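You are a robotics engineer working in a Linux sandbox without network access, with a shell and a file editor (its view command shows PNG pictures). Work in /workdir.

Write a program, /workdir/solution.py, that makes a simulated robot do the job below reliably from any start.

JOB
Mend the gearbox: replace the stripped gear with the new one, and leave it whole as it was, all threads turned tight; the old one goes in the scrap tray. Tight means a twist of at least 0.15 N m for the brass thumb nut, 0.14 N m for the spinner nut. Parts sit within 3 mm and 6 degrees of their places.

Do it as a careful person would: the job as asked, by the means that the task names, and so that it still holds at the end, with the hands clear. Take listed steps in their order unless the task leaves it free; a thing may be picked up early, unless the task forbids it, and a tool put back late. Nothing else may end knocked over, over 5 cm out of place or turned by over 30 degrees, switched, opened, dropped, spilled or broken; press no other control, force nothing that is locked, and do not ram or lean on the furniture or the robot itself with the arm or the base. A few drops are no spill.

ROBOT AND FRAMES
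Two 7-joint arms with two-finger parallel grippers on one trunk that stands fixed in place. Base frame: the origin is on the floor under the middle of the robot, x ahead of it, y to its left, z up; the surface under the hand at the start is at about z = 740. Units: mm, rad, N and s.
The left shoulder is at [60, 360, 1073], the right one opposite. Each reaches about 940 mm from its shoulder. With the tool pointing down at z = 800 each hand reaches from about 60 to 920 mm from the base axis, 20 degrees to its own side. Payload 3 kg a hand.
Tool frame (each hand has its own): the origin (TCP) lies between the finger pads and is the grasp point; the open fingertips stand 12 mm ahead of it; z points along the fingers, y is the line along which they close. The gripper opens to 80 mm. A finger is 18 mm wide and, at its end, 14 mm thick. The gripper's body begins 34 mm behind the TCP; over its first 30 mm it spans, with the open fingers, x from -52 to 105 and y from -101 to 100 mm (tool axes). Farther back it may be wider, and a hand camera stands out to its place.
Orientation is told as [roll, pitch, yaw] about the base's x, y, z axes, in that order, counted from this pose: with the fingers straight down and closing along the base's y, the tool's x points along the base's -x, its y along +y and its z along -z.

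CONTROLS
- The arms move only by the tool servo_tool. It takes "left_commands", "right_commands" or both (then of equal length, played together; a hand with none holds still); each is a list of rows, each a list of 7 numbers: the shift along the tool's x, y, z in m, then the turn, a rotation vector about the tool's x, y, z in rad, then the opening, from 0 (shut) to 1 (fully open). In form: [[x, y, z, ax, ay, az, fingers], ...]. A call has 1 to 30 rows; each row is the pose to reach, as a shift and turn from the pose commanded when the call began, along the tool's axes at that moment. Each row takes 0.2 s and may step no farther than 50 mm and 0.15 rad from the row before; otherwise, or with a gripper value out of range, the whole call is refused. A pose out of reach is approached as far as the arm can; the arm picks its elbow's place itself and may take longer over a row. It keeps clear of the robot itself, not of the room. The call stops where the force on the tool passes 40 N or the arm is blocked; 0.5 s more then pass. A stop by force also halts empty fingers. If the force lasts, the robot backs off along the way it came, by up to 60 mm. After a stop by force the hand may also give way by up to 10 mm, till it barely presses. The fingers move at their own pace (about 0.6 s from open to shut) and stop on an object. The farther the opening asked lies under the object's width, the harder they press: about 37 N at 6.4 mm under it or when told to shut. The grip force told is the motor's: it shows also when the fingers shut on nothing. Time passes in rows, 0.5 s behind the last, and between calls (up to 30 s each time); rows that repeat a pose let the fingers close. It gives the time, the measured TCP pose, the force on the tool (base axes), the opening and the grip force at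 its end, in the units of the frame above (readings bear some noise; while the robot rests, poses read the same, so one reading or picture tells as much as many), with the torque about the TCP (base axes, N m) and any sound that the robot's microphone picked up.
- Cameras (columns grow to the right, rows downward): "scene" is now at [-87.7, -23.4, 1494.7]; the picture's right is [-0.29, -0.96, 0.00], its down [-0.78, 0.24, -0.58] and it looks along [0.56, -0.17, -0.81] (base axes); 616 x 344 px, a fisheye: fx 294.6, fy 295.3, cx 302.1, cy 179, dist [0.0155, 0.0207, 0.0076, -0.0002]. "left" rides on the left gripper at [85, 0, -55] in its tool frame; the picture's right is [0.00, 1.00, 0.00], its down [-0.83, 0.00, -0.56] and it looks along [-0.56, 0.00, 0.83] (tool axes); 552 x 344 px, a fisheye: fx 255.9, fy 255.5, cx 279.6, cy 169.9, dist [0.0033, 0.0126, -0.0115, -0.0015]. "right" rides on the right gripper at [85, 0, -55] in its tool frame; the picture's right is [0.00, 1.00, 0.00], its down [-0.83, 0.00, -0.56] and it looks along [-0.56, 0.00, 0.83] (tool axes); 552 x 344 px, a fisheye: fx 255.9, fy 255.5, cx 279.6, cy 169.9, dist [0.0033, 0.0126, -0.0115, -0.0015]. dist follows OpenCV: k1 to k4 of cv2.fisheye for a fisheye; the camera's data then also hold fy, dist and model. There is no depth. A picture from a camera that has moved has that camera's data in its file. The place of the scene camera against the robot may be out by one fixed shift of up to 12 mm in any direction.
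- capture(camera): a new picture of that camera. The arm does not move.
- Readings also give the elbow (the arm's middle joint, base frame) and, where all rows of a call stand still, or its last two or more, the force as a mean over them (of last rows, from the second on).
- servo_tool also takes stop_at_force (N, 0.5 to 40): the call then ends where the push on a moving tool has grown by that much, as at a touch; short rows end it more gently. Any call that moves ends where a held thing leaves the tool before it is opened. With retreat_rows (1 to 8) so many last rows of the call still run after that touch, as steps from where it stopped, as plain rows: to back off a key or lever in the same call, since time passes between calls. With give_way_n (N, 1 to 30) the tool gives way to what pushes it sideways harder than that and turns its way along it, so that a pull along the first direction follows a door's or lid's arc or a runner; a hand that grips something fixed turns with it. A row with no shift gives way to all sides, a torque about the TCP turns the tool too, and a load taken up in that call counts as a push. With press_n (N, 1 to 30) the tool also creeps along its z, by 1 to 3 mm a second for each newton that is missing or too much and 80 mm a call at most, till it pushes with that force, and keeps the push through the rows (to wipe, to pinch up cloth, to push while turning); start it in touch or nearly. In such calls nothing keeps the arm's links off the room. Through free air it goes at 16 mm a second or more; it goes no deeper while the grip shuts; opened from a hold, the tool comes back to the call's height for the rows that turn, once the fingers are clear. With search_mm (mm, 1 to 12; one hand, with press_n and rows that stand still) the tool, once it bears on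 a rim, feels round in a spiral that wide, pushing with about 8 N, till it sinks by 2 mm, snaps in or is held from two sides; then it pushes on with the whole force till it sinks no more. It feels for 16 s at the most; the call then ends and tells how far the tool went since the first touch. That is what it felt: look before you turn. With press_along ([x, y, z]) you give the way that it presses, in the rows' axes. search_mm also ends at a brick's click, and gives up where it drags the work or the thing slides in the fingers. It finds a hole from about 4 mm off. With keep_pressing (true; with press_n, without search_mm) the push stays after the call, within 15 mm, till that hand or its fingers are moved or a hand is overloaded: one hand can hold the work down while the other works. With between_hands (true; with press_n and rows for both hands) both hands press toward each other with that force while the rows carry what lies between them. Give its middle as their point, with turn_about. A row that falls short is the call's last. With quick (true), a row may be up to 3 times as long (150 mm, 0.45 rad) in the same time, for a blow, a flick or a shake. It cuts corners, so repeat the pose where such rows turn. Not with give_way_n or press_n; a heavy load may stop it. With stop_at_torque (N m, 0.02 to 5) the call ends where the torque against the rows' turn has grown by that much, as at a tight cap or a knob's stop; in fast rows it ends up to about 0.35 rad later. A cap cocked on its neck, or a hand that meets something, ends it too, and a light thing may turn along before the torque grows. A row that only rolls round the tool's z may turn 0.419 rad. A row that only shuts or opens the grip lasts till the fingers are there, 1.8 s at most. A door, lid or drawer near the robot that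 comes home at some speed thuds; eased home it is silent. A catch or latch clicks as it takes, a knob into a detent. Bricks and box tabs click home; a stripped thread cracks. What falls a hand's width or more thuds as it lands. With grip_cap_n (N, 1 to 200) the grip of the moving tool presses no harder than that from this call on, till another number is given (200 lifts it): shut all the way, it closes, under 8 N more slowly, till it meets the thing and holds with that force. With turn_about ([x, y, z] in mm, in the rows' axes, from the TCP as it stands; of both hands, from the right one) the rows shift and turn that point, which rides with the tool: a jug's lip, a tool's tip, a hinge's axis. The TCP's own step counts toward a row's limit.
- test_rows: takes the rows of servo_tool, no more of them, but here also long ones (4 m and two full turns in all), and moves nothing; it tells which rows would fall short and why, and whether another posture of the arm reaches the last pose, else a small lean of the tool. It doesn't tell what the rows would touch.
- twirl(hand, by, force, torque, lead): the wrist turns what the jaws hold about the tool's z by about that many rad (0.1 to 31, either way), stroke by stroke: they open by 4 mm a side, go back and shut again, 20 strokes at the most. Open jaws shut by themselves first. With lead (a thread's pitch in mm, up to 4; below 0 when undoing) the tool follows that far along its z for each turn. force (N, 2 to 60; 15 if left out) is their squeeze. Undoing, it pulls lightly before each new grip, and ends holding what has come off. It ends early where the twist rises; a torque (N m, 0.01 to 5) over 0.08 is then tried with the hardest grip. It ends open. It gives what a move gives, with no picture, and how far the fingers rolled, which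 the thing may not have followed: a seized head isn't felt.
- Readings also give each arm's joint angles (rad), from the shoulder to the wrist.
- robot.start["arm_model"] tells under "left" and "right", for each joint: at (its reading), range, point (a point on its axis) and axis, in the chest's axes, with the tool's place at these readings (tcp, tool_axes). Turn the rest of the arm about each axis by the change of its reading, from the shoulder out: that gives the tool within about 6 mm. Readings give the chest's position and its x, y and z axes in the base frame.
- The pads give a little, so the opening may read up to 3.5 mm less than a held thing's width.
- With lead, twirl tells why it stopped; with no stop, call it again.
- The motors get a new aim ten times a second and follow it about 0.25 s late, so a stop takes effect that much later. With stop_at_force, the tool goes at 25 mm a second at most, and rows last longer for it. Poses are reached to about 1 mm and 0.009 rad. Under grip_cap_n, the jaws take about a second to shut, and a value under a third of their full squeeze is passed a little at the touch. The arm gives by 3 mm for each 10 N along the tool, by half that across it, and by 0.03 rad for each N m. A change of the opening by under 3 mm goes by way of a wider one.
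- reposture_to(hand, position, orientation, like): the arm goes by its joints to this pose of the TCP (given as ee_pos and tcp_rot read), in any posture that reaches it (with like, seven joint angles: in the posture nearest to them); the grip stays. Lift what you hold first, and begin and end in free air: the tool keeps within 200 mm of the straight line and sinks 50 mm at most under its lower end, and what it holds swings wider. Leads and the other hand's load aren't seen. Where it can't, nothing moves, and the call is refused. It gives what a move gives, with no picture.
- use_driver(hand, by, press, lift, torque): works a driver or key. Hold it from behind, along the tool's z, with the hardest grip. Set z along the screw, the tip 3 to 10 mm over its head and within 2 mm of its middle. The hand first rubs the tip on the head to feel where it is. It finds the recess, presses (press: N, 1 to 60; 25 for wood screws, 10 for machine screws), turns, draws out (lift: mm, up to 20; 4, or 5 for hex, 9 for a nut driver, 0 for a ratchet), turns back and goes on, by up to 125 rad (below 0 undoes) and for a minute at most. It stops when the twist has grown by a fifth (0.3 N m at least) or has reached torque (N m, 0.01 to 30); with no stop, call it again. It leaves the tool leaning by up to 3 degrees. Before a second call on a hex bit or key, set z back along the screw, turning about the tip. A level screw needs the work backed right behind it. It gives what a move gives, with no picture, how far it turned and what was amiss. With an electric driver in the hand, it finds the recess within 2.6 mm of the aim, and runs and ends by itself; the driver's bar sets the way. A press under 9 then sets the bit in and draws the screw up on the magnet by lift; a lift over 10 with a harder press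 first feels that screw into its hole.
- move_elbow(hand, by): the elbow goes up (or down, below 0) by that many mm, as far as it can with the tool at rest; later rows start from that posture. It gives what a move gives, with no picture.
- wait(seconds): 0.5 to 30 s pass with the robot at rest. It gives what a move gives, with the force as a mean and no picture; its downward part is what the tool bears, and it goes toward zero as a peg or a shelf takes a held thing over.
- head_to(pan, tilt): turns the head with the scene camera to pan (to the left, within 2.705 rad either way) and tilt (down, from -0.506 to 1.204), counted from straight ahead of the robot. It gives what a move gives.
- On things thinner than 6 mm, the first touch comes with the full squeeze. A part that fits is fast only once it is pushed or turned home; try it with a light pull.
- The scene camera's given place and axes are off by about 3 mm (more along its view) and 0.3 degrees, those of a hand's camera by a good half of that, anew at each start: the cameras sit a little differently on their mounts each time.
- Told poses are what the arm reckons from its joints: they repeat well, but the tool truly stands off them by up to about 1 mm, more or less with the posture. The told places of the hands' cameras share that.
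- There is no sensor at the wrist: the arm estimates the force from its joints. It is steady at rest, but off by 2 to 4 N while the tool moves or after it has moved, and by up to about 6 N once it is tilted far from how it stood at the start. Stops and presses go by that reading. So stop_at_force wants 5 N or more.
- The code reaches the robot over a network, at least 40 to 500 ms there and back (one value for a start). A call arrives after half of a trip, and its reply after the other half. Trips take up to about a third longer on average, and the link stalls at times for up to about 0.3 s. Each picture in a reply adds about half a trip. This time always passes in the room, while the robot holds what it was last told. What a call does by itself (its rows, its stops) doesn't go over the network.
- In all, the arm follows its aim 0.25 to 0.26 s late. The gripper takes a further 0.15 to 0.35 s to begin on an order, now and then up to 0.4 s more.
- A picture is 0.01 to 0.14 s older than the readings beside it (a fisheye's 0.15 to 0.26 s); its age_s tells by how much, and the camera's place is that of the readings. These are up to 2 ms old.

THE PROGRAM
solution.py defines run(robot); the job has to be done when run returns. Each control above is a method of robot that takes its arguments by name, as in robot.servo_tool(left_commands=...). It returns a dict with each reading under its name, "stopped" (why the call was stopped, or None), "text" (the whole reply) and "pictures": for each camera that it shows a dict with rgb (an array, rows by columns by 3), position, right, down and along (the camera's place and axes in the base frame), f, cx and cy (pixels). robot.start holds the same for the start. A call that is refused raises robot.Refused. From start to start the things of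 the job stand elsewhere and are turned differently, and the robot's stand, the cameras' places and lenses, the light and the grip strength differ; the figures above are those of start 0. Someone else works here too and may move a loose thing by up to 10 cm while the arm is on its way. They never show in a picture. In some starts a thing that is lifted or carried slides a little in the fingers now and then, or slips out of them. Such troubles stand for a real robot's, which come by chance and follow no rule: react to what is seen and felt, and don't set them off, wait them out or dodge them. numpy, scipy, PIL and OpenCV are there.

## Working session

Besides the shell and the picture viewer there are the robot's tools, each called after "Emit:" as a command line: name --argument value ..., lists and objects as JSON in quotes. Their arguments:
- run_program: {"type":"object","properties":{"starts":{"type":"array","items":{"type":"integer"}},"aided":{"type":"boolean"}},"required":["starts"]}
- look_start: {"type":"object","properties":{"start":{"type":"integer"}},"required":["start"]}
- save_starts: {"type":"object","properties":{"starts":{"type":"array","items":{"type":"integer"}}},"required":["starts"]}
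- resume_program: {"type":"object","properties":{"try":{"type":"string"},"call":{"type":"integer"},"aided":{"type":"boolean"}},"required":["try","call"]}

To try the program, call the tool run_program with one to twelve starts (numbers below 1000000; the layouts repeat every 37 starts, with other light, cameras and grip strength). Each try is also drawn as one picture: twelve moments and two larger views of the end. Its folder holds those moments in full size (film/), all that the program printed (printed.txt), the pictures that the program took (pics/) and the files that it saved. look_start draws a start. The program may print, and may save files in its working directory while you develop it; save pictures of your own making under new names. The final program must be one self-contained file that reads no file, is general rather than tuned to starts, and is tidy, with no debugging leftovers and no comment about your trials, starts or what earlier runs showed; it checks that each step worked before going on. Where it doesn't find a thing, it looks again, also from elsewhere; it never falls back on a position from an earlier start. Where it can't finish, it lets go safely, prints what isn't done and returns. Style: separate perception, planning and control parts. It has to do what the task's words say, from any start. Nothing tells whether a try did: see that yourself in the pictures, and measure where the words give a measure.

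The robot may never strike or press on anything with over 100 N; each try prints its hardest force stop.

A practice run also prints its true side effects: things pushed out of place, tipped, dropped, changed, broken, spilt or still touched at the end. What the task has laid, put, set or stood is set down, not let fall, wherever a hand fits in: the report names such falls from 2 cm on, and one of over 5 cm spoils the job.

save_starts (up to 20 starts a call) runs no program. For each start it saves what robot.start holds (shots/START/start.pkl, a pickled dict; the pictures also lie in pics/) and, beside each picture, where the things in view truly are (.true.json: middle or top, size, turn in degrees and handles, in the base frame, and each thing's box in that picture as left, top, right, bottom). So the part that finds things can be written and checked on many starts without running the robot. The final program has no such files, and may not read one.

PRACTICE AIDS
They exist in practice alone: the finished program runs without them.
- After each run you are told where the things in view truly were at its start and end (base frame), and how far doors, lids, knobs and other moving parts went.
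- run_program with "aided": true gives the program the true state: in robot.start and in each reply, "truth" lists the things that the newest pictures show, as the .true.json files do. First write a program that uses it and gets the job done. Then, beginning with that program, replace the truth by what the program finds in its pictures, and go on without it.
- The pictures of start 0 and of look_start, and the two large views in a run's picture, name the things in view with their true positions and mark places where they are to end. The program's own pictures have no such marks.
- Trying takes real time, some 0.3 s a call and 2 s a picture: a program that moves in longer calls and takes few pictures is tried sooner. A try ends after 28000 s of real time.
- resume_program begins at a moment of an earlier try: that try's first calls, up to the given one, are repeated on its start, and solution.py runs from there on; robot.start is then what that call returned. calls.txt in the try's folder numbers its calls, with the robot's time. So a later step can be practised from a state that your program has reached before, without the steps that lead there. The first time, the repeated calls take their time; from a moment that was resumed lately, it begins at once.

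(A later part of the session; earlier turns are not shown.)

```bash
cd /workdir; cat dev/p_plan.py; cat dev/p_ctrl.py
```

```text
# ----------------------------------------------------------------------------------------
# Planning
# ----------------------------------------------------------------------------------------

TRAVEL_HEIGHT = SHAFT_TOP + NEW_GEAR.grip + 14
FINGER_ROOM = 14.0
ARM_LENGTH = 712.0
TILTS = np.radians([0] + [sign * tilt for tilt in (10, 14, 17, 20, 25, 30, 36) for sign in (1, -1)])
BOARD_SLOTS = {SPINNER: (-102, 0), NUTS[0]: (-104, 60), NUTS[1]: (-104, -60),
               PROPELLER: (-40, 0), GUARD: (17, 22)}


@dataclass(frozen=True)
class Arm:
    """What an arm can reach. Its side is 1 for the left one and -1 for the right one."""
    side: int
    shoulder: tuple

    def azimuth(self, xy):
        return float(np.arctan2(xy[1] - self.shoulder[1], xy[0] - self.shoulder[0]))

    def yaw_range(self, xy, outward=3.2):
        """The yaws at a place that keep the last joint off its limits."""
        return sorted(self.azimuth(xy) + self.side * np.array([-outward, 1.5]))

    def easy_yaw(self, thing):
        """The yaw that suits the wrist for looking at the thing or gripping it."""
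        facing = self.azimuth(thing.pos)
        middle = np.mean(self.yaw_range(thing.pos))
        return facing if thing.kind.round or not thing.kind.width else middle + wrap(thing.yaw - middle, np.pi)

    def reaches(self, pose):
        along = pose.axes[:, 2]
        back = pose.pos - 207 * along - self.shoulder
        low, high = self.yaw_range(pose.pos)
        return (low <= pose.yaw <= high
                and np.hypot(back @ along, np.linalg.norm(np.cross(back, along)) - 88) < ARM_LENGTH)

    def lookout(self, forward=0.0, outward=0.0):
        """A high pose from which the camera overlooks the bench."""
        return Pose(np.add(self.shoulder, (570 + forward, self.side * (outward - 140), 55)))

    def rest(self):
        """A pose out of the other arm's way."""
        return self.lookout(-160, 260)


@dataclass(frozen=True)
class Hold:
    """A way to hold a part. To centre it, the hand grips it twice, crosswise."""
    arm: Arm
    pitch: float = 0.0
    centred: bool = False

    @property
    def sweep(self):
        return -self.arm.side * QUARTER * self.centred

    def serves_as(self, other):
        return replace(self, centred=self.centred and other.centred) == other


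@lru_cache
def hand_points(opening):
    """Points on the surface of the hand, in the tool frame."""
    clouds = []
    for ranges in finger_boxes(opening) + BODY_BOXES:
        points = box(*(np.linspace(low, high, int(abs(high - low) / 8) + 2) for low, high in ranges))
        clouds.append(points[((points == points.min(axis=0)) | (points == points.max(axis=0))).any(axis=1)])
    return np.vstack(clouds)


class Terrain:
    """The heights of all that stands on the bench; the leaflets lean back from their foot."""

    def __init__(self, things, leaflets):
        depth = np.maximum.accumulate(leaflets, axis=1).cumsum(axis=1) * BENCH.cell
        self.heights = TABLE + np.minimum(LEAFLET_SLOPE * depth, LEAFLET_HEIGHT)
        for piece in pieces_of(things):
            top = fill_hull(BENCH.blank(), BENCH.cells(piece)) * piece[:, 2].max()
            self.heights = np.maximum(self.heights, top)
        self.padded = maximum_filter(self.heights, 3)

    def settled(self, thing):
        """The thing at the height of what lies under it."""
        foot = thing.pos + 0.7 * (thing.pieces[0] - thing.pos)
        support = self.heights[fill_hull(BENCH.blank(), BENCH.cells(foot)) > 0].max(initial=TABLE)
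        return replace(thing, pos=at(thing.pos, support))

    def lowest(self, pose, opening, margin=0.0):
        """The lowest TCP height at which the hand, so placed and turned, is still clear."""
        points = hand_points(opening) @ pose.axes.T
        places = [pose.pos + at(margin * heading(k * QUARTER), 0) for k in range(4 if margin else 1)]
        return max((BENCH.read(self.padded, place + points) - points[:, 2]).max() for place in places)


def grip_pose(thing, yaw, pitch=0.0):
    return Pose(thing.pos + at(thing.kind.offset * heading(yaw), thing.kind.grip), yaw, pitch)


def plan_grip(hold, thing, terrain):
    """The pose with the most room for gripping or setting down the thing in this way, or None."""
    easy = hold.arm.easy_yaw(thing)
    turns = np.radians(range(-180, 181, 10 if thing.kind.round else 180))
    poses = [grip_pose(thing, easy + turn, hold.pitch) for turn in sorted(turns, key=abs)]
    poses = [pose for pose in poses if hold.arm.reaches(pose) and hold.arm.reaches(pose.turned(hold.sweep))]
    for (margin, higher), pose in product(((12, 1), (6, 1), (0, 1), (0, 5)), poses):
        lowest = 1 + max(terrain.lowest(pose.turned(share * hold.sweep), thing.kind.width + FINGER_ROOM, margin)
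                         for share in (np.linspace(0, 1, 7) if hold.sweep else (0,)))
        if lowest < pose.pos[2] + higher:
            return pose.at_height(max(pose.pos[2], lowest))
    return None


def plan_slot(part, board, terrain):
    """The part as it will lie on the parts board, which has its free end towards the robot."""
    board = replace(board, yaw=wrap(board.yaw, np.pi))
    return terrain.settled(Thing(part, board.point(*BOARD_SLOTS[part]), board.yaw + QUARTER))


def plan_tray_place(hold, tray, terrain):
    """The stripped gear as it will stand in the tray when held in this way, or None."""
    for along, across in product((0, -26, 26), (0, -13, 13)):
        gear = Thing(OLD_GEAR, tray.point(along, across, up=4))
        if plan_grip(hold, gear, terrain):
            return gear
    return None


def in_tray(thing, tray):
    along, across, _ = np.abs(spun(thing.pos - tray.pos, -tray.yaw))
    return along < 48 and across < 33


def free_room(mat, terrain):
    """How far it is from each place on the bench to anything but bare mat."""
    bare = (mat & (terrain.heights <= TABLE)).astype(np.uint8)
    return cv2.distanceTransform(bare, cv2.DIST_L2, 5) * BENCH.cell


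def plan_free_place(part, holds, near, mat, terrain):
    """The part as it will stand on the bare mat at a place that suits all the holds."""
    places, room = BENCH.points(TABLE)[::5, ::5], free_room(mat, terrain)[::5, ::5] - part.radius
    costs = np.linalg.norm(places - at(near, TABLE), axis=-1) - 6 * np.minimum(room, 35)
    for place in places[room > 12][costs[room > 12].argsort()]:
        thing = Thing(part, place, QUARTER)
        if all(distance(place, hold.arm.shoulder) < ARM_LENGTH + 50 and plan_grip(hold, thing, terrain)
               for hold in holds):
            return thing
    raise Trouble(f"there is no free place for the {part.name}")


def plan_look(arm, pose, terrain):
    """The nearest upright pose that the arm reaches and that is clear of the terrain."""
    pose = replace(pose, pitch=0.0)
    for _ in range(60):
        pose = replace(pose, yaw=float(np.clip(pose.yaw, *arm.yaw_range(pose.pos))))
        raised = pose.at_height(max(pose.pos[2], terrain.lowest(pose, FULL_OPENING, 12) + 15))
        if arm.reaches(raised):
            return raised
        pose = pose.shifted(at(-10 * heading(arm.azimuth(pose.pos)), 0))
    return arm.lookout()


def viewpoints(arm, thing, yaw, terrain):
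    """Poses to look for the thing from, each with how far from its last place to search."""
    above = Pose(at(thing.pos, TRAVEL_HEIGHT), yaw)
    yield plan_look(arm, above, terrain), 130
    yield plan_look(arm, above.turned(arm.side * (QUARTER if arm.side * yaw < -0.8 else -QUARTER)), terrain), 130
    for k in range(4):
        around = above.shifted(at(140 * heading(k * QUARTER), 50))
        yield plan_look(arm, replace(around, yaw=arm.azimuth(around.pos)), terrain), 300
    yield arm.lookout(), 600


# ----------------------------------------------------------------------------------------
# Control
# ----------------------------------------------------------------------------------------

MAX_STEPS = 29
PRESS = 1.5     # the arm gives by 0.3 mm a newton, so aiming this far too low presses with 5 N


class Hand:
    """One arm with its gripper and camera. It keeps the commanded pose and the last readings."""

    def __init__(self, robot, name):
        self.robot, self.name = robot, name
        shoulder = np.add(robot.start["chest position"], robot.start["arm_model"][name]["point"][0])
        self.arm = Arm(1 if name == "left" else -1, tuple(shoulder))
        self.read(robot.start)
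        self.aim = Pose(self.pos, wrap(self.rot[2]))
        self.opening = min(self.width, FULL_OPENING)
        self.camera = self.load = self.drifted = None

    def read(self, reply):
        self.pos = np.array(reply[self.name + "_ee_pos"], float)
        self.rot = np.array(reply[self.name + "_tcp_rot"], float)
        self.width = reply[self.name + "_gripper_width"]
        self.stopped = reply["stopped"]

    def adopt_reading(self):
        self.aim = Pose(self.pos, self.aim.yaw + wrap(self.rot[2] - self.aim.yaw), self.aim.pitch)

    def look(self):
        picture = self.robot.capture(camera=self.name)["pictures"][self.name]
        self.camera = self.camera or Camera(picture, self.width)
        hiding = [self.aim.carry(box(*ranges)) for ranges in finger_boxes(self.width)]
        if self.load:
            hiding += self.load.under(self.aim).pieces
        return self.camera.view(picture, hiding)

    def note_drift(self):
        """Rows are relative, so small errors add up. In free air the readings show them."""
        measured = Rotation.from_euler("xyz", self.rot).as_matrix() @ TOOL_DOWN
        turn = Rotation.from_matrix(measured @ self.aim.axes.T).as_rotvec()
        self.drifted = (self.aim.pos + self.pos) / 2, Rotation.from_rotvec(turn / 2).as_matrix() @ self.aim.axes

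    def rows(self, steps):
        """The steps as rows of a call, led by one that takes out any drift."""
        origin, axes = self.drifted or (self.aim.pos, self.aim.axes)
        rows, turn = [], np.zeros(3)
        for pose, opening in [(self.aim, self.opening)] * bool(self.drifted) + steps:
            nearest = Rotation.from_matrix(axes.T @ pose.axes).as_rotvec()
            angle = max(np.linalg.norm(nearest), 1e-9)
            turn = min((nearest * (1 + 2 * np.pi * k / angle) for k in (0, -1, 1)),
                       key=lambda option: np.linalg.norm(option - turn))
            shift = axes.T @ (pose.pos - origin) / 1000
            rows.append([float(v) for v in (*shift, *turn, opening / FULL_OPENING)])
        return rows

    def play(self, steps, **options):
        """Go through the steps, each a pose and an opening; tells whether they ran to their end."""
        for first in range(0, len(steps), MAX_STEPS):
            self.servo(steps[first:first + MAX_STEPS], **options)
            if self.stopped:
                return False
        return True

    def servo(self, steps, **options):
        self.read(self.robot.servo_tool(**{self.name + "_commands": self.rows(steps)}, **options))
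        start, (end, self.opening) = self.aim, steps[-1]
        self.aim, self.drifted = end, None
        if self.stopped:
            line = end.pos - start.pos
            share = (self.pos - start.pos) @ line / max(line @ line, 1e-9)
            self.aim = start.towards(end, float(np.clip(share, 0, 1)))
        if np.linalg.norm(self.pos - self.aim.pos) > 8 or abs(wrap(self.rot[2] - self.aim.yaw)) > 0.05:
            self.stopped = self.stopped or "it fell short"
            self.adopt_reading()
        if self.load:
            self.check_load()

    def check_load(self):
        stopped = self.stopped
        if stopped and "force" not in stopped:
            self.read(self.robot.wait(seconds=1))
            self.stopped = stopped
        if self.width < self.load.kind.width - 6 or self.width < 3:
            name, self.load = self.load.kind.name, None
            raise Slipped(f"the {name} slipped out of the fingers")

    @staticmethod
    def line(start, end, step=40.0):
        """Poses along a straight move, each within one row's reach of the one before."""
        length = np.linalg.norm(end.pos - start.pos)
        turn = abs(end.yaw - start.yaw) + abs(end.pitch - start.pitch)
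        count = max(length / step, turn / 0.14)
        if start.pitch == end.pitch == 0:
            count = min(count, max(length / 0.5, turn / 0.41))      # rows that only roll may turn farther
        count = max(1, int(np.ceil(count)))
        return [start.towards(end, (i + 1) / count) for i in range(count)]

    def try_move(self, pose, opening=None, step=40.0, **options):
        """Go straight to the pose; tells whether the move ran to its end."""
        opening = self.opening if opening is None else opening
        return self.play([(p, opening) for p in self.line(self.aim, pose, step)], **options)

    def move(self, pose, opening=None, step=40.0):
        if not self.try_move(pose, opening, step):
            raise Trouble(f"the {self.name} hand was stopped: {self.stopped}")

    def fly(self, pose, opening=None, step=40.0):
        """Move through free air."""
        self.move(pose, opening, step)
        self.note_drift()

    def rise(self, z=TRAVEL_HEIGHT, step=30.0):
        if self.aim.pos[2] < z - 1:
            self.fly(self.aim.at_height(z), step=step)

    def travel(self, pose, opening=None):
        """Go to the pose over the top of all that stands on the bench."""
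        goal = pose.at_height(max(pose.pos[2], TRAVEL_HEIGHT))
        if distance(self.aim.pos, pose.pos) > 1 or (self.aim.yaw, self.aim.pitch) != (pose.yaw, pose.pitch):
            self.rise()
            if self.aim.pitch or pose.pitch:
                nearer = min(self.aim.pos, goal.pos, key=lambda place: distance(place, self.arm.shoulder))
                nearer = nearer - at(self.slack(nearer) * heading(self.arm.azimuth(nearer)), 0)
                self.fly(replace(self.aim, pos=nearer), opening)
                self.fly(replace(goal, pos=nearer))
            self.fly(goal, opening)
        if np.linalg.norm(self.aim.pos - pose.pos) > 0.01 or opening not in (None, self.opening):
            self.fly(pose, opening, step=30)

    def slack(self, place):
        """How much nearer the shoulder the hand has to be to turn freely while it is tilted."""
        return max(0.0, distance(place, self.arm.shoulder) - ARM_LENGTH)

    def feel_down(self, z, slow_from=None):
        """Sink towards the height z; tells whether something was met on the way.

        The force estimate is noisy, so a stop counts only if a second push gains nothing.
        """
        if slow_from is not None and self.aim.pos[2] > slow_from:
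            self.try_move(self.aim.at_height(slow_from), step=5, stop_at_force=9)
        for _ in range(8):
            if self.try_move(self.aim.at_height(z), step=2.5, stop_at_force=6):
                if self.pos[2] < z + 1.2:
                    return False
                break
            stop = self.pos[2]
            self.move(self.aim.at_height(stop - PRESS - 0.3))
            if self.pos[2] > stop - 0.7:
                break
        self.move(self.aim.at_height(self.pos[2]))
        return True

    def spans(self, part):
        return part.width - 3.5 < self.width < part.width + 1.5

    def grip(self, part, pose=None):
        """Shut on the part; given a pose close by, open a little and go there first."""
        self.load, steps = None, []
        if pose:
            steps = [(p, part.width + 9) for p in [self.aim, *self.line(self.aim, pose), pose]]
        self.play(steps + [(pose or self.aim, 0.0)])
        if not self.spans(part):
            self.play([(self.aim, 0.0)] * 3)
        if self.stopped or not self.spans(part):
            self.release(part)
            raise Missed(f"the fingers did not close on the {part.name}")

    def release(self, part):
        self.load = None
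        self.play([(self.aim, part.width + FINGER_ROOM)])

    def twirl(self, part, torque):
        """Turn the nut on a little; tells whether the twist rose to the torque."""
        self.read(self.robot.twirl(hand=self.name, by=2, force=60, torque=torque, lead=part.pitch))
        self.adopt_reading()
        self.opening = self.width
        return "rose to the torque" in (self.stopped or "")
```

```bash
cd /workdir; cat dev/p_job.py
```

```text
# ----------------------------------------------------------------------------------------
# The job
# ----------------------------------------------------------------------------------------

ATTEMPTS = 8
STRIP_ORDER = (SPINNER, PROPELLER, *NUTS, GUARD)
BUILD_ORDER = (NEW_GEAR, GUARD, *NUTS, PROPELLER, SPINNER)
NUDGES = [np.zeros(2)] + [size * heading(k * QUARTER + size) for size in (0.9, 1.8) for k in range(4)]


class Bench:
    """What is known of the bench, and the looking that keeps it up to date."""

    def __init__(self, hands):
        self.hands = hands
        self.things = {}
        self.mat = self.leaflets = BENCH.blank() > 0

    def terrain(self, without=None):
        return Terrain([thing for kind, thing in self.things.items() if kind is not without], self.leaflets)

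    def use(self, arm):
        """The hand of this arm, with the other one out of its way."""
        for hand in self.hands:
            if hand.arm != arm:
                hand.travel(hand.arm.rest())
        return next(hand for hand in self.hands if hand.arm == arm)

    def survey(self):
        """Find the gearbox, the tray, the new gear and the parts board from high up."""
        views, found = [], {}
        for shift in ((0, 0), (-130, 0), (30, 130), (-60, 260)):
            for hand in self.hands:
                hand.travel(hand.arm.lookout(*shift), FULL_OPENING)
                views.append(hand.look())
            for kind in (TRAY, GUARD, NEW_GEAR, BOARD):
                guess = Thing(kind, np.array([700, 0, GUARD.seat if kind is GUARD else TABLE], float))
                likeness, thing = max((view.find(guess, 750, found.values()) for view in views),
                                      key=lambda match: match[0]) if kind not in found else (0, None)
                if likeness > GOOD_LIKENESS:
                    found[kind] = thing
            if len(found) == 4:
                break
        for kind in (TRAY, GUARD, NEW_GEAR):
            if kind not in found:
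                raise Trouble(f"the {kind.name} is nowhere to be seen")
        guard = found.pop(GUARD)
        self.things = {**found, STAND: Thing(STAND, at(guard.pos, TABLE), guard.yaw)}
        self.mat = find_mat(views)
        self.leaflets = find_leaflets(views, self.mat, self.things.values())

    def measure_gearbox(self, hand):
        """Place the gearbox by its guard, seen slantwise from where the propeller does not hide it."""
        stand = self.things[STAND]
        facing = wrap(stand.yaw + QUARTER, np.pi)
        for back, height in ((115, 950), (90, 935), (140, 990)):
            hand.travel(Pose(at(stand.pos[:2] - back * heading(facing), height), facing), FULL_OPENING)
            likeness, guard = hand.look().find(Thing(GUARD, at(stand.pos, GUARD.seat), stand.yaw), 25)
            if likeness > GOOD_LIKENESS:
                self.things[STAND] = Thing(STAND, at(guard.pos, TABLE), facing + wrap(guard.yaw - facing - QUARTER, np.pi) + QUARTER)
                return
        raise Trouble("the gearbox cannot be made out from close by")

    def spot(self, view, kind, reach):
        """Look for the thing in the view and note its place; tells whether it was there."""
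        last = self.things[kind]
        others = [thing for other, thing in self.things.items() if other is not kind
                  and (other.width or other is STAND or (other, kind) == (TRAY, GUARD))]
        likeness, thing = view.find(last, reach, others)
        if likeness < GOOD_LIKENESS:
            return False
        if kind.width:
            if distance(thing.pos, last.pos) > 8:
                for support in {BOARD, TRAY} & self.things.keys():
                    self.spot(view, support, 130)
            settled = self.terrain(without=kind).settled(thing)
            if settled.pos[2] != thing.pos[2]:
                likeness, thing = view.find(settled, 30, others)
        self.things[kind] = view.centred_on_holes(thing) if kind.holes else thing
        return True

    def locate(self, hand, kind, yaw=None):
        """Find the thing where it was last known or around there."""
        last = self.things[kind]
        yaw = hand.arm.easy_yaw(last) if yaw is None else yaw
        for pose, reach in viewpoints(hand.arm, last, yaw, self.terrain(without=kind)):
            hand.travel(pose, None if hand.load else FULL_OPENING)
            if self.spot(hand.look(), kind, reach):
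                return self.things[kind]
        raise Trouble(f"the {kind.name} is nowhere to be seen")

    def free_place(self, hand, holds):
        """A place on the mat for what the hand holds, checked by a look from above."""
        part, terrain = hand.load.kind, self.terrain()
        for _ in range(4):
            thing = plan_free_place(part, holds, hand.pos, self.mat, terrain)
            hand.travel(plan_look(hand.arm, Pose(at(thing.pos, TRAVEL_HEIGHT), hand.arm.easy_yaw(thing)), terrain))
            view = hand.look()
            self.mat = self.mat & (find_mat([view]) | ~view.on_bench(view.seen))
            if BENCH.read(free_room(self.mat, terrain), thing.pos[None])[0] > part.radius + 6:
                return thing
        raise Trouble(f"there is no free place for the {part.name}")


class Gearbox:
    """Where the parts sit in the gearbox, and how a hand gets them off and on."""

    def __init__(self, hand, stand):
        self.hand, self.yaw, self.shaft = hand, stand.yaw, stand.pos[:2]
        self.studs = {}
        self.mounted = {*STRIP_ORDER, OLD_GEAR}

    def seat(self, part):
        """The pose that grips the part where it sits."""
        yaw, xy = self.yaw, self.shaft
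        if part in NUTS:
            xy = self.studs.get(part, xy + STUD_OFFSET * heading(yaw + np.pi * NUTS.index(part)))
        elif part is GUARD and len(self.studs) == 2:
            span = self.studs[NUTS[0]] - self.studs[NUTS[1]]
            yaw, xy = np.arctan2(span[1], span[0]), np.mean([xy, *self.studs.values()], axis=0)
        thing = Thing(part, at(xy, part.seat), yaw)
        return grip_pose(thing, self.hand.arm.easy_yaw(thing))

    def stroke(self, part, xy):
        """The yaws between which the wrist works a nut, and how far the nut travels meanwhile."""
        low, high = self.hand.arm.yaw_range(xy, outward=3.0)
        return low, high, part.pitch * (high - low) / (2 * np.pi)

    def close_on(self, part, pose):
        hand = self.hand
        hand.travel(pose.at_height(max(pose.pos[2], part.seat + part.height) + 28), part.width + FINGER_ROOM)
        if hand.feel_down(pose.pos[2], slow_from=pose.pos[2] + 3) and hand.pos[2] > pose.pos[2] + 3:
            raise Missed(f"something is in the way of the {part.name}")
        hand.grip(part)

    def detach(self, part):
        """Take the part off; it ends in the fingers, clear of the shaft."""
        hand, pose = self.hand, self.seat(part)
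        if part.pitch:
            self.unscrew(part, pose)
        else:
            self.close_on(part, pose)
            hand.load = Load(part, hand.pos[2] - part.seat)
            hand.move(hand.aim.over(hand.pos).at_height(SHAFT_TOP + hand.load.rise + 6), step=6)
        self.mounted.discard(part)

    def unscrew(self, part, pose):
        """Undo the nut stroke by stroke, until it follows a light pull."""
        hand, z = self.hand, pose.pos[2]
        low, high, lead = self.stroke(part, pose.pos)
        self.close_on(part, replace(pose, yaw=low + QUARTER))
        hand.grip(part, Pose(at(hand.pos, z), low))
        hand.move(hand.aim.over(hand.pos))
        centres = []
        for _ in range(int(part.thread / lead) + 10):
            centres.append(hand.pos[:2])
            start = hand.pos[2]
            end = Pose(at(np.mean(centres[-4:], axis=0), start + lead), high)
            hand.play([(p, 0.0) for p in [*hand.line(hand.aim, end), end.shifted(3 * UP)]])
            if hand.pos[2] > start + lead + 1.8:
                break
            centres.append(hand.pos[:2])
            z += hand.pos[2] - start
            hand.grip(part, Pose(at(end.pos, z), low))
        else:
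            hand.release(part)
            raise Trouble(f"the {part.name} does not come off")
        if len(centres) > 6 and part is SPINNER:
            self.shaft = np.mean(centres, axis=0)
        elif len(centres) > 6:
            self.studs[part] = np.mean(centres, axis=0)
        hand.load = Load(part, part.grip - 1)
        hand.rise(z + 20, step=8)

    def attach(self, part):
        """Put the part in the fingers onto its place and see that it is home."""
        pose = self.seat(part).at_height(part.seat + self.hand.load.rise)
        if part.pitch:
            self.start_thread(part, pose)
            self.screw_home(part)
        else:
            self.slide_on(part, pose)
            self.press_home(part)

    def slide_on(self, part, pose):
        """Lower the part over the shaft, jiggling it wherever it catches."""
        hand, home = self.hand, pose.pos[2]
        entry = SHAFT_TOP + hand.load.rise
        hand.travel(pose.at_height(entry + 10))
        jiggles = 0
        for attempt, nudge in enumerate(NUDGES[1:] + NUDGES):
            hand.feel_down(home - 4)
            height = hand.pos[2] - home
            jiggles += height < 11
            if height < 1.5 or jiggles > 4:
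                hand.release(part)
                self.mounted.add(part)
                return
            if height < 11:
                turn = (0.07 if part.round else 0.012) * (-1) ** attempt * (1 + attempt // 2 % 2)
                pressed = hand.aim.shifted(-2.5 * UP)
                hand.play([(p, 0.0) for p in (pressed, pressed.turned(turn / 2), pressed.turned(turn),
                                              pressed.turned(turn), pressed.turned(turn * part.round))])
                hand.move(hand.aim.at_height(hand.pos[2] + 1))
            else:
                hand.move(hand.aim.shifted(2 * UP))
                hand.move(hand.aim.over(pose.pos[:2] + nudge))
        hand.move(hand.aim.over(pose.pos).at_height(entry + 10), step=6)
        raise Misfit(f"the {part.name} does not go over the shaft")

    def press_home(self, part):
        """Press lightly on the part's top, which also tells how high it sits."""
        hand = self.hand
        touch = part.seat + part.height + FINGERTIP
        hand.move(hand.aim.at_height(touch + 14), step=15)
        hand.move(hand.aim, opening=10)
        if not hand.feel_down(touch - 5) or abs(hand.pos[2] - touch) > 2.5:
            raise Misfit(f"the {part.name} does not sit on its seat")

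    def start_thread(self, part, pose):
        """Set the nut on its thread and turn it until it withstands a light pull."""
        hand, mouth = self.hand, pose.pos[2] + part.thread
        low, high, lead = self.stroke(part, pose.pos)
        hand.travel(replace(pose, yaw=high).at_height(mouth + 20))
        for nudge in NUDGES[:5]:
            hand.move(Pose(at(pose.pos[:2] + nudge, hand.aim.pos[2]), high))
            hand.feel_down(mouth - 4)
            hand.move(hand.aim.shifted(-PRESS * UP))
            hand.move(replace(hand.aim, yaw=low).shifted(-lead * UP))
            turned = hand.pos[2]
            hand.move(hand.aim.at_height(turned + 3))
            if hand.pos[2] < turned + 1.5:
                self.mounted.add(part)
                return
        hand.rise(mouth + 20, step=8)
        raise Misfit(f"the {part.name} does not take the thread")

    def screw_home(self, part):
        """Turn until the pads slip on the nut, then have the wrist confirm the twist."""
        hand, seat = self.hand, self.seat(part)
        low, high, lead = self.stroke(part, seat.pos)
        left, stalls = part.thread - lead, 0
        for _ in range(int(part.thread / lead) + 8):
            hand.grip(part, replace(seat, yaw=high).shifted(max(left, 0) * UP))
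            start = hand.pos[2]
            # Aimed a little high, the hand sinks only while the thread draws it down.
            hand.move(replace(seat, yaw=low).at_height(start + 0.6))
            stalls = stalls + 1 if hand.pos[2] > start else 0
            left -= 0 if stalls else lead
            if stalls >= 2:
                hand.grip(part, replace(seat, yaw=(low + high) / 2).shifted(max(left, 0) * UP))
                if hand.twirl(part, part.torque + 0.03):
                    break
        else:
            hand.release(part)
            raise Trouble(f"the {part.name} does not get tight")
        hand.release(part)
        if left > part.thread / 2:
            raise Misfit(f"the {part.name} jams on its thread")


class Job:
    """The steps of the repair. Each can be begun anew from wherever its part has got to."""

    def __init__(self, robot):
        self.hands = [Hand(robot, "left"), Hand(robot, "right")]
        self.bench = Bench(self.hands)
        self.worker = self.gearbox = None
        self.steps = ([(f"take off the {part.name}", self.strip, part) for part in STRIP_ORDER]
                      + [("put the stripped gear in the scrap tray", self.scrap, OLD_GEAR)]
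                      + [(f"fit the {part.name}", self.fit, part) for part in BUILD_ORDER]
                      + [("see that the stripped gear is still in the scrap tray", self.scrap, OLD_GEAR)])

    def mend(self):
        self.bench.survey()
        stand = self.bench.things[STAND]
        self.hands.sort(key=lambda hand: distance(hand.arm.shoulder, stand.pos))
        self.worker = self.bench.use(self.hands[0].arm)
        self.bench.measure_gearbox(self.worker)
        self.gearbox = Gearbox(self.worker, self.bench.things[STAND])
        while self.steps:
            self.persist(*self.steps[0][1:])
            self.steps.pop(0)

    def persist(self, step, part):
        """Run the step until it has worked."""
        for _ in range(ATTEMPTS):
            try:
                for hand in self.hands:
                    if hand.load:
                        self.put_away(hand)
                return step(part)
            except (Slipped, Missed, Misfit) as trouble:
                print(f"{trouble}; trying again")
                self.note_mishap(part, trouble)
        raise Trouble(f"the {part.name} gave trouble {ATTEMPTS} times")

    def note_mishap(self, part, trouble):
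        """A part that was let go over its seat is sought there first, else on the bench below."""
        hand = min(self.hands, key=lambda hand: hand.pos[2])
        was_mounted = part in self.gearbox.mounted
        if isinstance(trouble, Slipped) and distance(hand.pos, self.gearbox.seat(part).pos) < 10:
            self.gearbox.mounted.add(part)
        elif isinstance(trouble, Slipped) or (isinstance(trouble, Missed) and was_mounted):
            self.gearbox.mounted.discard(part)
            self.bench.things[part] = Thing(part, at(hand.pos, TABLE), hand.aim.yaw)

    def strip(self, part):
        if part in self.gearbox.mounted:
            self.bench.use(self.worker.arm)
            self.gearbox.detach(part)
            self.put_away(self.worker)
        else:
            self.bench.locate(self.nearest_hand(part), part)

    def fit(self, part):
        self.take(part, [Hold(self.worker.arm, centred=part.round)])
        self.gearbox.attach(part)

    def scrap(self, part):
        bench = self.bench
        if part not in self.gearbox.mounted and self.is_scrapped(part):
            return
        terrain = bench.terrain(without=part)
        wanted = [hold for hold in self.holds() if plan_tray_place(hold, bench.things[TRAY], terrain)]
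        if not wanted:
            raise Trouble("neither hand reaches into the scrap tray")
        hold = self.take(part, wanted)
        hand = bench.use(hold.arm)
        gear = plan_tray_place(hold, bench.locate(hand, TRAY), bench.terrain())
        if not gear:
            raise Misfit("the scrap tray has been moved out of this hand's reach")
        self.set_down(hand, hold, gear)
        if not self.is_scrapped(part):
            raise Misfit("the stripped gear stands outside the scrap tray")

    def is_scrapped(self, part):
        hand = self.nearest_hand(part)
        gear = self.bench.locate(hand, part)
        return in_tray(gear, self.bench.locate(hand, TRAY))

    def holds(self):
        return [Hold(hand.arm, pitch) for pitch in TILTS for hand in self.hands]

    def nearest_hand(self, part):
        """The hand to look for the part with: the working one, unless the part is beyond it."""
        place = self.bench.things[part].pos
        if distance(place, self.worker.arm.shoulder) < ARM_LENGTH + 100:
            return self.bench.use(self.worker.arm)
        return self.bench.use(min((hand.arm for hand in self.hands), key=lambda arm: distance(place, arm.shoulder)))

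    def take(self, part, wanted):
        """Get the part into one of the wanted holds, if need be by way of a place on the mat."""
        for _ in range(3):
            if part in self.gearbox.mounted:
                hold, hand = Hold(self.worker.arm, centred=part.round), self.bench.use(self.worker.arm)
                self.gearbox.detach(part)
            else:
                thing = self.bench.locate(self.nearest_hand(part), part)
                terrain = self.bench.terrain(without=part)
                hold = next((hold for hold in wanted + self.holds() if plan_grip(hold, thing, terrain)), None)
                if hold is None:
                    raise Trouble(f"neither hand can get at the {part.name}")
                hand = self.bench.use(hold.arm)
                self.pick_up(hand, hold, thing, terrain)
            for other in wanted:
                if hold.serves_as(other):
                    return other
            hold = replace(hold, centred=False)
            self.set_down(hand, hold, self.bench.free_place(hand, [hold, wanted[0]]))
        raise Trouble(f"the {part.name} cannot be got into the hand that needs it")

    def pick_up(self, hand, hold, thing, terrain):
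        part, pose = thing.kind, plan_grip(hold, thing, terrain)
        opening = part.width + FINGER_ROOM
        if not hold.pitch:
            closer = pose.shifted(at((20 - part.offset) * heading(pose.yaw), 100))
            hand.travel(plan_look(hand.arm, closer, terrain), FULL_OPENING)
            if not self.bench.spot(hand.look(), part, 130) or distance(self.bench.things[part].pos, thing.pos) > 8:
                raise Missed(f"the {part.name} has been moved")
            thing = self.bench.things[part]
            pose = plan_grip(hold, thing, terrain) or pose
        above = pose.at_height(max(pose.pos[2], thing.pos[2] + part.height + FINGERTIP) + 22)
        if not hold.pitch and abs(hand.aim.yaw - pose.yaw) < 0.2 and distance(hand.pos, pose.pos) < 30:
            hand.fly(hand.aim.over(pose.pos), opening)
            hand.fly(above, step=30)
        else:
            hand.travel(above, opening)
        if hand.feel_down(pose.pos[2], slow_from=pose.pos[2] + 3):
            if hand.pos[2] > pose.pos[2] + 3:
                raise Missed(f"something is in the way of the {part.name}")
            hand.move(hand.aim.shifted(0.8 * UP))
        hand.grip(part)
        if hold.centred:
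            hand.grip(part, hand.aim.turned(hold.sweep))
        hand.load = Load(part, hand.pos[2] - thing.pos[2])
        del self.bench.things[part]
        hand.rise(hand.aim.pos[2] + 25, step=12)

    def set_down(self, hand, hold, thing):
        """Lower what the hand holds until it rests, and let go."""
        part, pose = thing.kind, plan_grip(hold, thing, self.bench.terrain())
        if pose is None:
            raise Misfit(f"the hand has no room to set the {part.name} down")
        rest = thing.pos[2] + hand.load.rise
        hand.travel(pose.at_height(rest + 45))
        if not hand.feel_down(rest - 20, slow_from=rest + 12) or hand.pos[2] > rest + 11:
            raise Misfit(f"the {part.name} does not come to rest as it should")
        hand.release(part)
        self.bench.things[part] = thing
        hand.rise(rest + 45, step=20)

    def put_away(self, hand):
        """Lay what the hand holds on the parts board, or else on the mat."""
        bench, part, hold = self.bench, hand.load.kind, Hold(hand.arm, hand.aim.pitch)
        if part in BOARD_SLOTS and BOARD in bench.things:
            slot = plan_slot(part, bench.things[BOARD], bench.terrain())
            above = grip_pose(slot, hand.arm.easy_yaw(slot)).at_height(TRAVEL_HEIGHT)
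            hand.travel(plan_look(hand.arm, above, bench.terrain()))
            if not bench.spot(hand.look(), BOARD, 130):
                bench.locate(hand, BOARD)
            terrain = bench.terrain()
            slot = plan_slot(part, bench.things[BOARD], terrain)
            if slot.pos[2] < TABLE + 20 and plan_grip(hold, slot, terrain):
                return self.set_down(hand, hold, slot)
        self.set_down(hand, hold, bench.free_place(hand, [hold]))

    def withdraw(self):
        """Set down whatever is still held and take the hands away."""
        for hand in self.hands:
            try:
                if hand.load:
                    self.put_away(hand)
            except Trouble as trouble:
                print(trouble)
                if hand.load and hand.feel_down(TABLE):
                    hand.release(hand.load.kind)
            if not hand.load and hand.opening == 0:
                hand.play([(hand.aim, min(hand.width + FINGER_ROOM, FULL_OPENING))])
            hand.travel(hand.arm.rest())


def run(robot):
    job = Job(robot)
    for stage in (job.mend, job.withdraw):
        try:
            stage()
        except (Trouble, robot.Refused) as trouble:
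            print(f"Stopped: {trouble}.")
    if job.steps:
        print("Not done: " + "; ".join(name for name, _, _ in job.steps) + ".")
    else:
        print("The gearbox is mended and the stripped gear is in the scrap tray.")
```

```bash
cd /workdir; cat dev/p_dbg.py dev/build.sh dev/ed.py dev/tp.py dev/truth.py dev/short.py dev/caps.py; cat /tmp/t4.py; ls runs | tail -30
```

```text
import json as _json
np.set_printoptions(precision=2, suppress=True, linewidth=220)
_log = open('log.txt', 'w'); _meta = open('meta.jsonl', 'w'); _last = {}
def LOG(*a):
    _log.write('%7.1f ' % _last.get('time', 0) + ' '.join(map(str, a)) + '\n'); _log.flush()
def TRUTH(name):
    return [t for t in _last.get('truth', []) if name in t['name'] and 'centre' in t]
class Spy:
    def __init__(s, r):
        s._r = r; s.start = r.start; s.Refused = r.Refused; _last.update(r.start); s.n = 0
    def __getattr__(s, name):
        f = getattr(s._r, name)
        def call(**k):
            import sys
            o = f(**k); s.n += 1
            fr = sys._getframe(1); names = []
            while fr and len(names) < 9:
                names.append(fr.f_code.co_name); fr = fr.f_back
            names = [n for n in names if n not in ('play', 'servo', 'try_move', 'move', 'run', '_run', 'persist', 'mend')]
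            if 'time' in o: _last.update({a: b for a, b in o.items() if a != 'truth'})
            if 'truth' in o: _last['truth'] = o['truth']
            h = k.get('hand') or k.get('camera') or ('right' if 'right_commands' in k else 'left')
            if name == 'capture':
                _meta.write(_json.dumps({'n': s.n, 'camera': h, 'by': names, **{a: b for a, b in _last.items() if a.endswith(('ee_pos', 'tcp_rot', 'width')) or a in ('truth', 'time')}}) + '\n'); _meta.flush()
                LOG('#%d' % s.n, 'capture', h, '<'.join(names[:4])); return o
            if name in ('test_rows', 'head_to'):
                LOG('#%d' % s.n, name, o.get('text', '')[:200].replace('\n', '|')); return o
            p = np.array(o[h + '_ee_pos']); near = ''
            if o[h + '_gripper_force'] > 3:
                for t in o.get('truth', []):
                    if 'centre' in t and np.linalg.norm(np.array(t['centre']) - p) < 45 and 'board' not in t['name'] and 'tray' not in t['name']:
                        near += ' {%s %s y%.0f t%s}' % (t['name'].replace('slow flyer ', '').replace('brass thumb ', '')[:8], np.round(np.array(t['centre']) - p, 1), t['yaw'], t['tilt'])
            ex = {a: b for a, b in o.items() if not a.startswith(('left', 'right', 'chest', 'head', 'text', 'truth', 'pictures', 'time')) and b}
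            if 'stopped' in ex: ex['stopped'] = ex['stopped'][:90]
            LOG('#%d' % s.n, '<'.join(names[:3]), h[0], p, o[h + '_tcp_rot'], 'F', o[h + '_wrist_force'], 'Tz', o[h + '_ft_torque'][2], 'w', o[h + '_gripper_width'], 'g%.0f' % o[h + '_gripper_force'],
                'j3 %.1f j7 %.1f' % (o[h + '_joint angles'][2], o[h + '_joint angles'][6]), near, ex or '')
            return o
        return call
_run = run
def run(robot):
    try:
        _run(Spy(robot))
    except Exception:
        import traceback; LOG(traceback.format_exc()); print(traceback.format_exc()[-600:])
#!/bin/sh
cd /workdir
cat dev/p_head.py dev/p_perc.py dev/p_plan.py dev/p_ctrl.py dev/p_job.py > /tmp/final.py
if [ "$1" = dbg ]; then cat /tmp/final.py dev/p_dbg.py > solution.py; else cp /tmp/final.py solution.py; fi
python3 -m py_compile solution.py && python3 -m pyflakes solution.py 2>/dev/null
wc -l solution.py
def sub(f,a,b):
    f='/workdir/dev/'+f; s=open(f).read(); assert s.count(a)==1,(f,s.count(a),a); open(f,'w').write(s.replace(a,b))
import sys,json,glob,pickle,time; sys.path.insert(0,'/workdir/dev')
exec(open('/workdir/dev/p_head.py').read()+open('/workdir/dev/p_perc.py').read()+open('/workdir/dev/p_plan.py').read())
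from truth import *
np.set_printoptions(precision=2,suppress=True,linewidth=200)
def pic(f):
    f=f.replace('.png',''); d=json.load(open(f+'.json')); d={k:(np.array(v) if isinstance(v,list) else v) for k,v in d.items()}; d['rgb']=cv2.imread(f+'.png')[...,::-1].copy(); return d
def hiding(p,w,extra=()):
    A=np.array([p['right'],p['down'],p['along']]); R=A.T@CAMERA_AXES; tcp=p['position']-R@CAMERA_PLACE
    return [tcp+box(*b)@R.T for b in finger_boxes(w)]+list(extra)
PAL=np.array([[90,110,60],[200,60,0],[220,220,220],[80,150,200],[0,220,255],[0,0,220]],np.uint8)
def show(v,things=()):
    a=v.picture['rgb'][...,::-1].copy(); b=PAL[v.colours]; b[~v.seen]//=3
    for t in things:
        for p in t.pieces:
            h=cv2.convexHull(v.pixels(p).astype(np.float32)); cv2.polylines(a,[np.round(h*16).astype(np.int32)],True,(0,255,0),1,cv2.LINE_AA,4)
    return np.hstack([a,b])
def run_pics(d):
    F=[f for f in sorted(glob.glob(d+'/pics/*.png'),key=lambda f:int(f.split('/')[-1].split('_')[0])) if '/000' not in f]; M=[json.loads(l) for l in open(d+'/meta.jsonl')]
    return list(zip(F,M))
import json,glob,numpy as np
def truth(i):
    T={}
    for f in sorted(glob.glob(f'/workdir/shots/{i}/pics/*.true.json')):
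        d=json.load(open(f)); d=d if isinstance(d,list) else d.get('things',d)
        for t in d:
            if 'centre' in t: T[(t['name'],tuple(t['centre']))]=t
    return list(T.values())
def named(T,n): return [t for t in T if n in t['name']]
import sys,re
# short.py log from to : compact view of a log
f=sys.argv[1]; a=float(sys.argv[2]); b=float(sys.argv[3]); pat=sys.argv[4] if len(sys.argv)>4 else ''
for l in open(f):
    try: t=float(l.split()[0])
    except Exception: print(l.rstrip()[:200]); continue
    if a<=t<=b and re.search(pat,l):
        l=re.sub(r' +',' ',l.strip()); l=re.sub(r'\[(-?0\.\d+), (-?0\.\d+), (-?\d\.\d+)\] F',r'y\3 F',l); l=re.sub(r' Tz \S+','',l); l=re.sub(r'j3 \S+ j7 \S+','',l); l=re.sub(r"\{'stopped': 'stopped in row \d+ \(\w+ hand\): (.{0,30}).*",r'STOP \1',l)
        l=re.sub(r'(\.\d\d)\d+',r'\1',l); l=l.replace('<<module>','').replace('<mend','')
        print(l[:200])
import sys,json,glob,subprocess
# caps.py run t0 t1 cols scale : montage of the pictures taken between two times
d=sys.argv[1]; a,b=map(float,sys.argv[2:4])
F=[f for f in sorted(glob.glob(d+'/pics/*.png'),key=lambda f:int(f.split('/')[-1].split('_')[0])) if '/000' not in f]; M=[json.loads(l) for l in open(d+'/meta.jsonl')]
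S=[(f,m) for f,m in zip(F,M) if a<=m['time']<=b]
for f,m in S: print(f.split('/')[-1],m['time'],[(t['name'][-9:],t['centre'],t.get('tilt')) for t in m.get('truth',[]) if 'centre' in t and len(sys.argv)>6 and sys.argv[6] in t['name']])
subprocess.run(['python3','/workdir/dev/mont.py','/workdir/v/a.png',sys.argv[4],sys.argv[5]]+[f for f,m in S])
exec(open('/workdir/dev/tp.py').read())
from multiprocessing import Pool
cv2.setNumThreads(1)
L,R=Arm(1,(60,360,1073)),Arm(-1,(60,-360,1073))
def f(i):
    T=truth(i); V=[]; out=[]; t0=time.time()
    for h in('left','right'):
        p=pic(f'shots/{i}/pics/000_{h}'); V.append(Camera(p,80).view(p,hiding(p,80)))
    found={}; sc=[]
    for kind in (TRAY, GUARD, NEW_GEAR, BOARD):
        guess = Thing(kind, np.array([700, 0, GUARD.seat if kind is GUARD else TABLE], float))
        s,t=max((v.find(guess,750,found.values()) for v in V),key=lambda m:m[0]); found[kind]=t; sc.append(round(s,2))
    g=found.pop(GUARD); things={**found,STAND:Thing(STAND,at(g.pos,TABLE),g.yaw)}
    mat=find_mat(V); leaf=find_leaflets(V,mat,things.values()); t1=time.time()
    ter=lambda w=None: Terrain([t for k,t in things.items() if k is not w],leaf)
    holds=[Hold(a,p) for p in TILTS for a in (L,R)]
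    nm=lambda h: None if h is None else ('L' if h.arm is L else 'R')+'%d'%round(np.degrees(h.pitch))+'c'*h.centred
    tw=ter(NEW_GEAR); hold=next((h for h in [Hold(L,centred=True)]+holds if plan_grip(h,things[NEW_GEAR],tw)),None); t2=time.time()
    t_=ter(); wanted=[h for h in holds if plan_tray_place(h,things[TRAY],t_)]; t3=time.time()
    extra=[]
    if hold and nm(hold)!='L0c':
        th=plan_free_place(NEW_GEAR,[hold,Hold(L,centred=True)],things[NEW_GEAR].pos,mat,tw); extra.append(('via',th.pos[:2]))
    if wanted and 'L0' not in map(nm,wanted):
        th=plan_free_place(OLD_GEAR,[Hold(L),wanted[0]],things[STAND].pos,mat,t_); extra.append(('oldvia',th.pos[:2]))
    t4=time.time()
    ok=[]
    for part in STRIP:
        slot=plan_slot(part,things[BOARD],ter()); ok.append('%d%s'%(slot.pos[2]-740,'+' if plan_grip(Hold(L),slot,ter()) else '-')); things[part]=slot
    for part in STRIP[::-1]:
        ok.append('+' if plan_grip(Hold(L,centred=part.round),things[part],ter(part)) else '-'); del things[part]
    s=f"{i} {sc} gb{things[STAND].pos[:2].round()} gear{things[NEW_GEAR].pos[:2].round()} {nm(hold)} tray{things[TRAY].pos[:2].round()} {[nm(h) for h in wanted][:3]} {extra} {' '.join(ok)} t {t1-t0:.1f} {t2-t1:.1f} {t3-t2:.1f} {t4-t3:.1f}"
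    im=np.dstack([V[0].flatten(V[0].picture['rgb'][...,k],BENCH,TABLE) for k in (2,1,0)]).astype(np.uint8)
    for m,c in((mat,(0,255,0)),(leaf,(0,0,255))): cv2.drawContours(im,cv2.findContours(m.astype(np.uint8),cv2.RETR_LIST,1)[0],-1,c,1)
    im=np.ascontiguousarray(im[110:,200:].transpose(1,0,2)[::-1,::-1]); im=cv2.resize(im,None,fx=.77,fy=.77,interpolation=cv2.INTER_AREA); cv2.putText(im,str(i),(4,14),0,0.5,(0,255,255),1)
    return s,im
STRIP=(SPINNER, PROPELLER, *NUTS, GUARD)
Rr=Pool(2).map(f,range(27)); ims=[r[1] for r in Rr]
for r in Rr: print(r[0])
while len(ims)%6: ims.append(ims[0]*0)
cv2.imwrite('v/a.png',np.vstack([np.hstack(ims[i:i+6]) for i in range(0,len(ims),6)]))
007_start0
008_start0
008_start12
008_start2
009_start0
010_start0
011_start0
012_start0
013_start0
013_start1
013_start13
013_start17
013_start3
013_start5
014_start0
014_start12
014_start5
014_start8
015_start1
015_start10
015_start12
015_start13
015_start17
015_start2
015_start23
015_start26
015_start40
015_start41
015_start43
015_start8
```

View /workdir/start0/pics/000_scene.png

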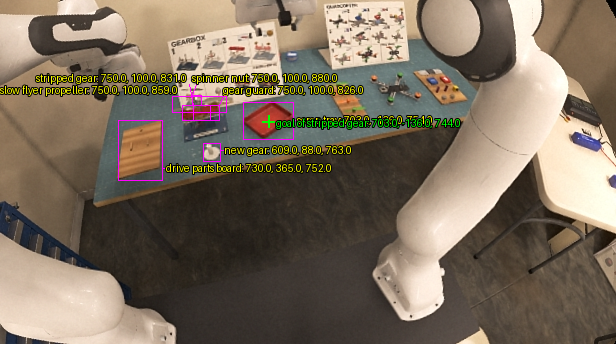

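```bash
cd /workdir; for s in 13 23 40 41; do echo "== $s"; cat runs/015_start$s/printed.txt | cut -c1-200 | head -20; ls runs/015_start$s | tr '\n' ' '; grep -n "left the tool" runs/015_start$s/log.txt | cut -c1-260; done
```

```text
== 13
the second thumb nut slipped out of the fingers; trying again
The gearbox is mended and the stripped gear is in the scrap tray.
calls.txt film film.png log.txt meta.jsonl pics printed.txt solution.py 305:  696.6 #305 fly<rise<travel l [677.7 305.6 794.4] [-0.002, 0.005, -2.356] F [-0.1, -0.4, 2.1] Tz -0.02 w 0.0 g32 j3 0.5 j7 -1.9  {nut [  0.3   1.4 -38.4] y-26 t0} {'stopped': 'stopped in row 3 (left hand): the held thing left the tool; the commanded pose 
== 23
the first thumb nut slipped out of the fingers; trying again
the second thumb nut slipped out of the fingers; trying again
the fingers did not close on the second thumb nut; trying again
Stopped: the second thumb nut is nowhere to be seen.
Not done: take off the second thumb nut; take off the guard; put the stripped gear in the scrap tray; fit the new gear; fit the guard; fit the first thumb nut; fit the second thumb nut; fit the propel
calls.txt film film.png log.txt meta.jsonl pics printed.txt solution.py 91:  253.7 #91 fly<travel<put_away l [696.5 480.  928.3] [0.0, -0.002, 0.456] F [-0.8, 0.8, -1.1] Tz 0.19 w 0.0 g29 j3 -0.2 j7 0.2  {'stopped': 'stopped in row 9 (left hand): the held thing left the tool; the commanded pose is now the ', 'heard': 'thud', 'stop
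== 40
the stripped gear slipped out of the fingers; trying again
the stripped gear slipped out of the fingers; trying again
Stopped: the right hand was stopped: stopped in row 2 (right hand): the held thing left the tool; the commanded pose is now the measured one.
Not done: put the stripped gear in the scrap tray; fit the new gear; fit the guard; fit the first thumb nut; fit the second thumb nut; fit the propeller; fit the spinner nut; see that the stripped gea
calls.txt film film.png log.txt meta.jsonl pics printed.txt solution.py 165:  394.6 #165 feel_down<set_down<take l [615.  75. 816.] [0.0, 0.001, -0.473] F [-0.7, -0.7, 3.6] Tz 0.03 w 0.0 g30 j3 -0.1 j7 -0.1  {'stopped': 'stopped in row 4 (left hand): the held thing left the tool; the commanded pose is now the ', 'stopped in row 4 
184:  423.6 #184 fly<rise<travel r [615.4  72.7 806.4] [0.0, -0.004, 0.667] F [0.4, 1.4, 1.0] Tz -0.12 w 0.0 g30 j3 0.2 j7 0.1  {stripped [ -1.4   2.3 -43.4] y-85 t0} {'stopped': 'stopped in row 2 (right hand): the held thing left the tool; the commanded pose 
== 41
the first thumb nut slipped out of the fingers; trying again
the fingers did not close on the first thumb nut; trying again
the first thumb nut does not take the thread; trying again
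the fingers did not close on the first thumb nut; trying again
the fingers did not close on the first thumb nut; trying again
the fingers did not close on the first thumb nut; trying again
the first thumb nut does not take the thread; trying again
the fingers did not close on the first thumb nut; trying again
the fingers did not close on the first thumb nut; trying again
the fingers did not close on the first thumb nut; trying again
Stopped: the first thumb nut gave trouble 8 times.
Not done: fit the first thumb nut; fit the second thumb nut; fit the propeller; fit the spinner nut; see that the stripped gear is still in the scrap tray.
calls.txt film film.png log.txt meta.jsonl pics printed.txt solution.py 
```

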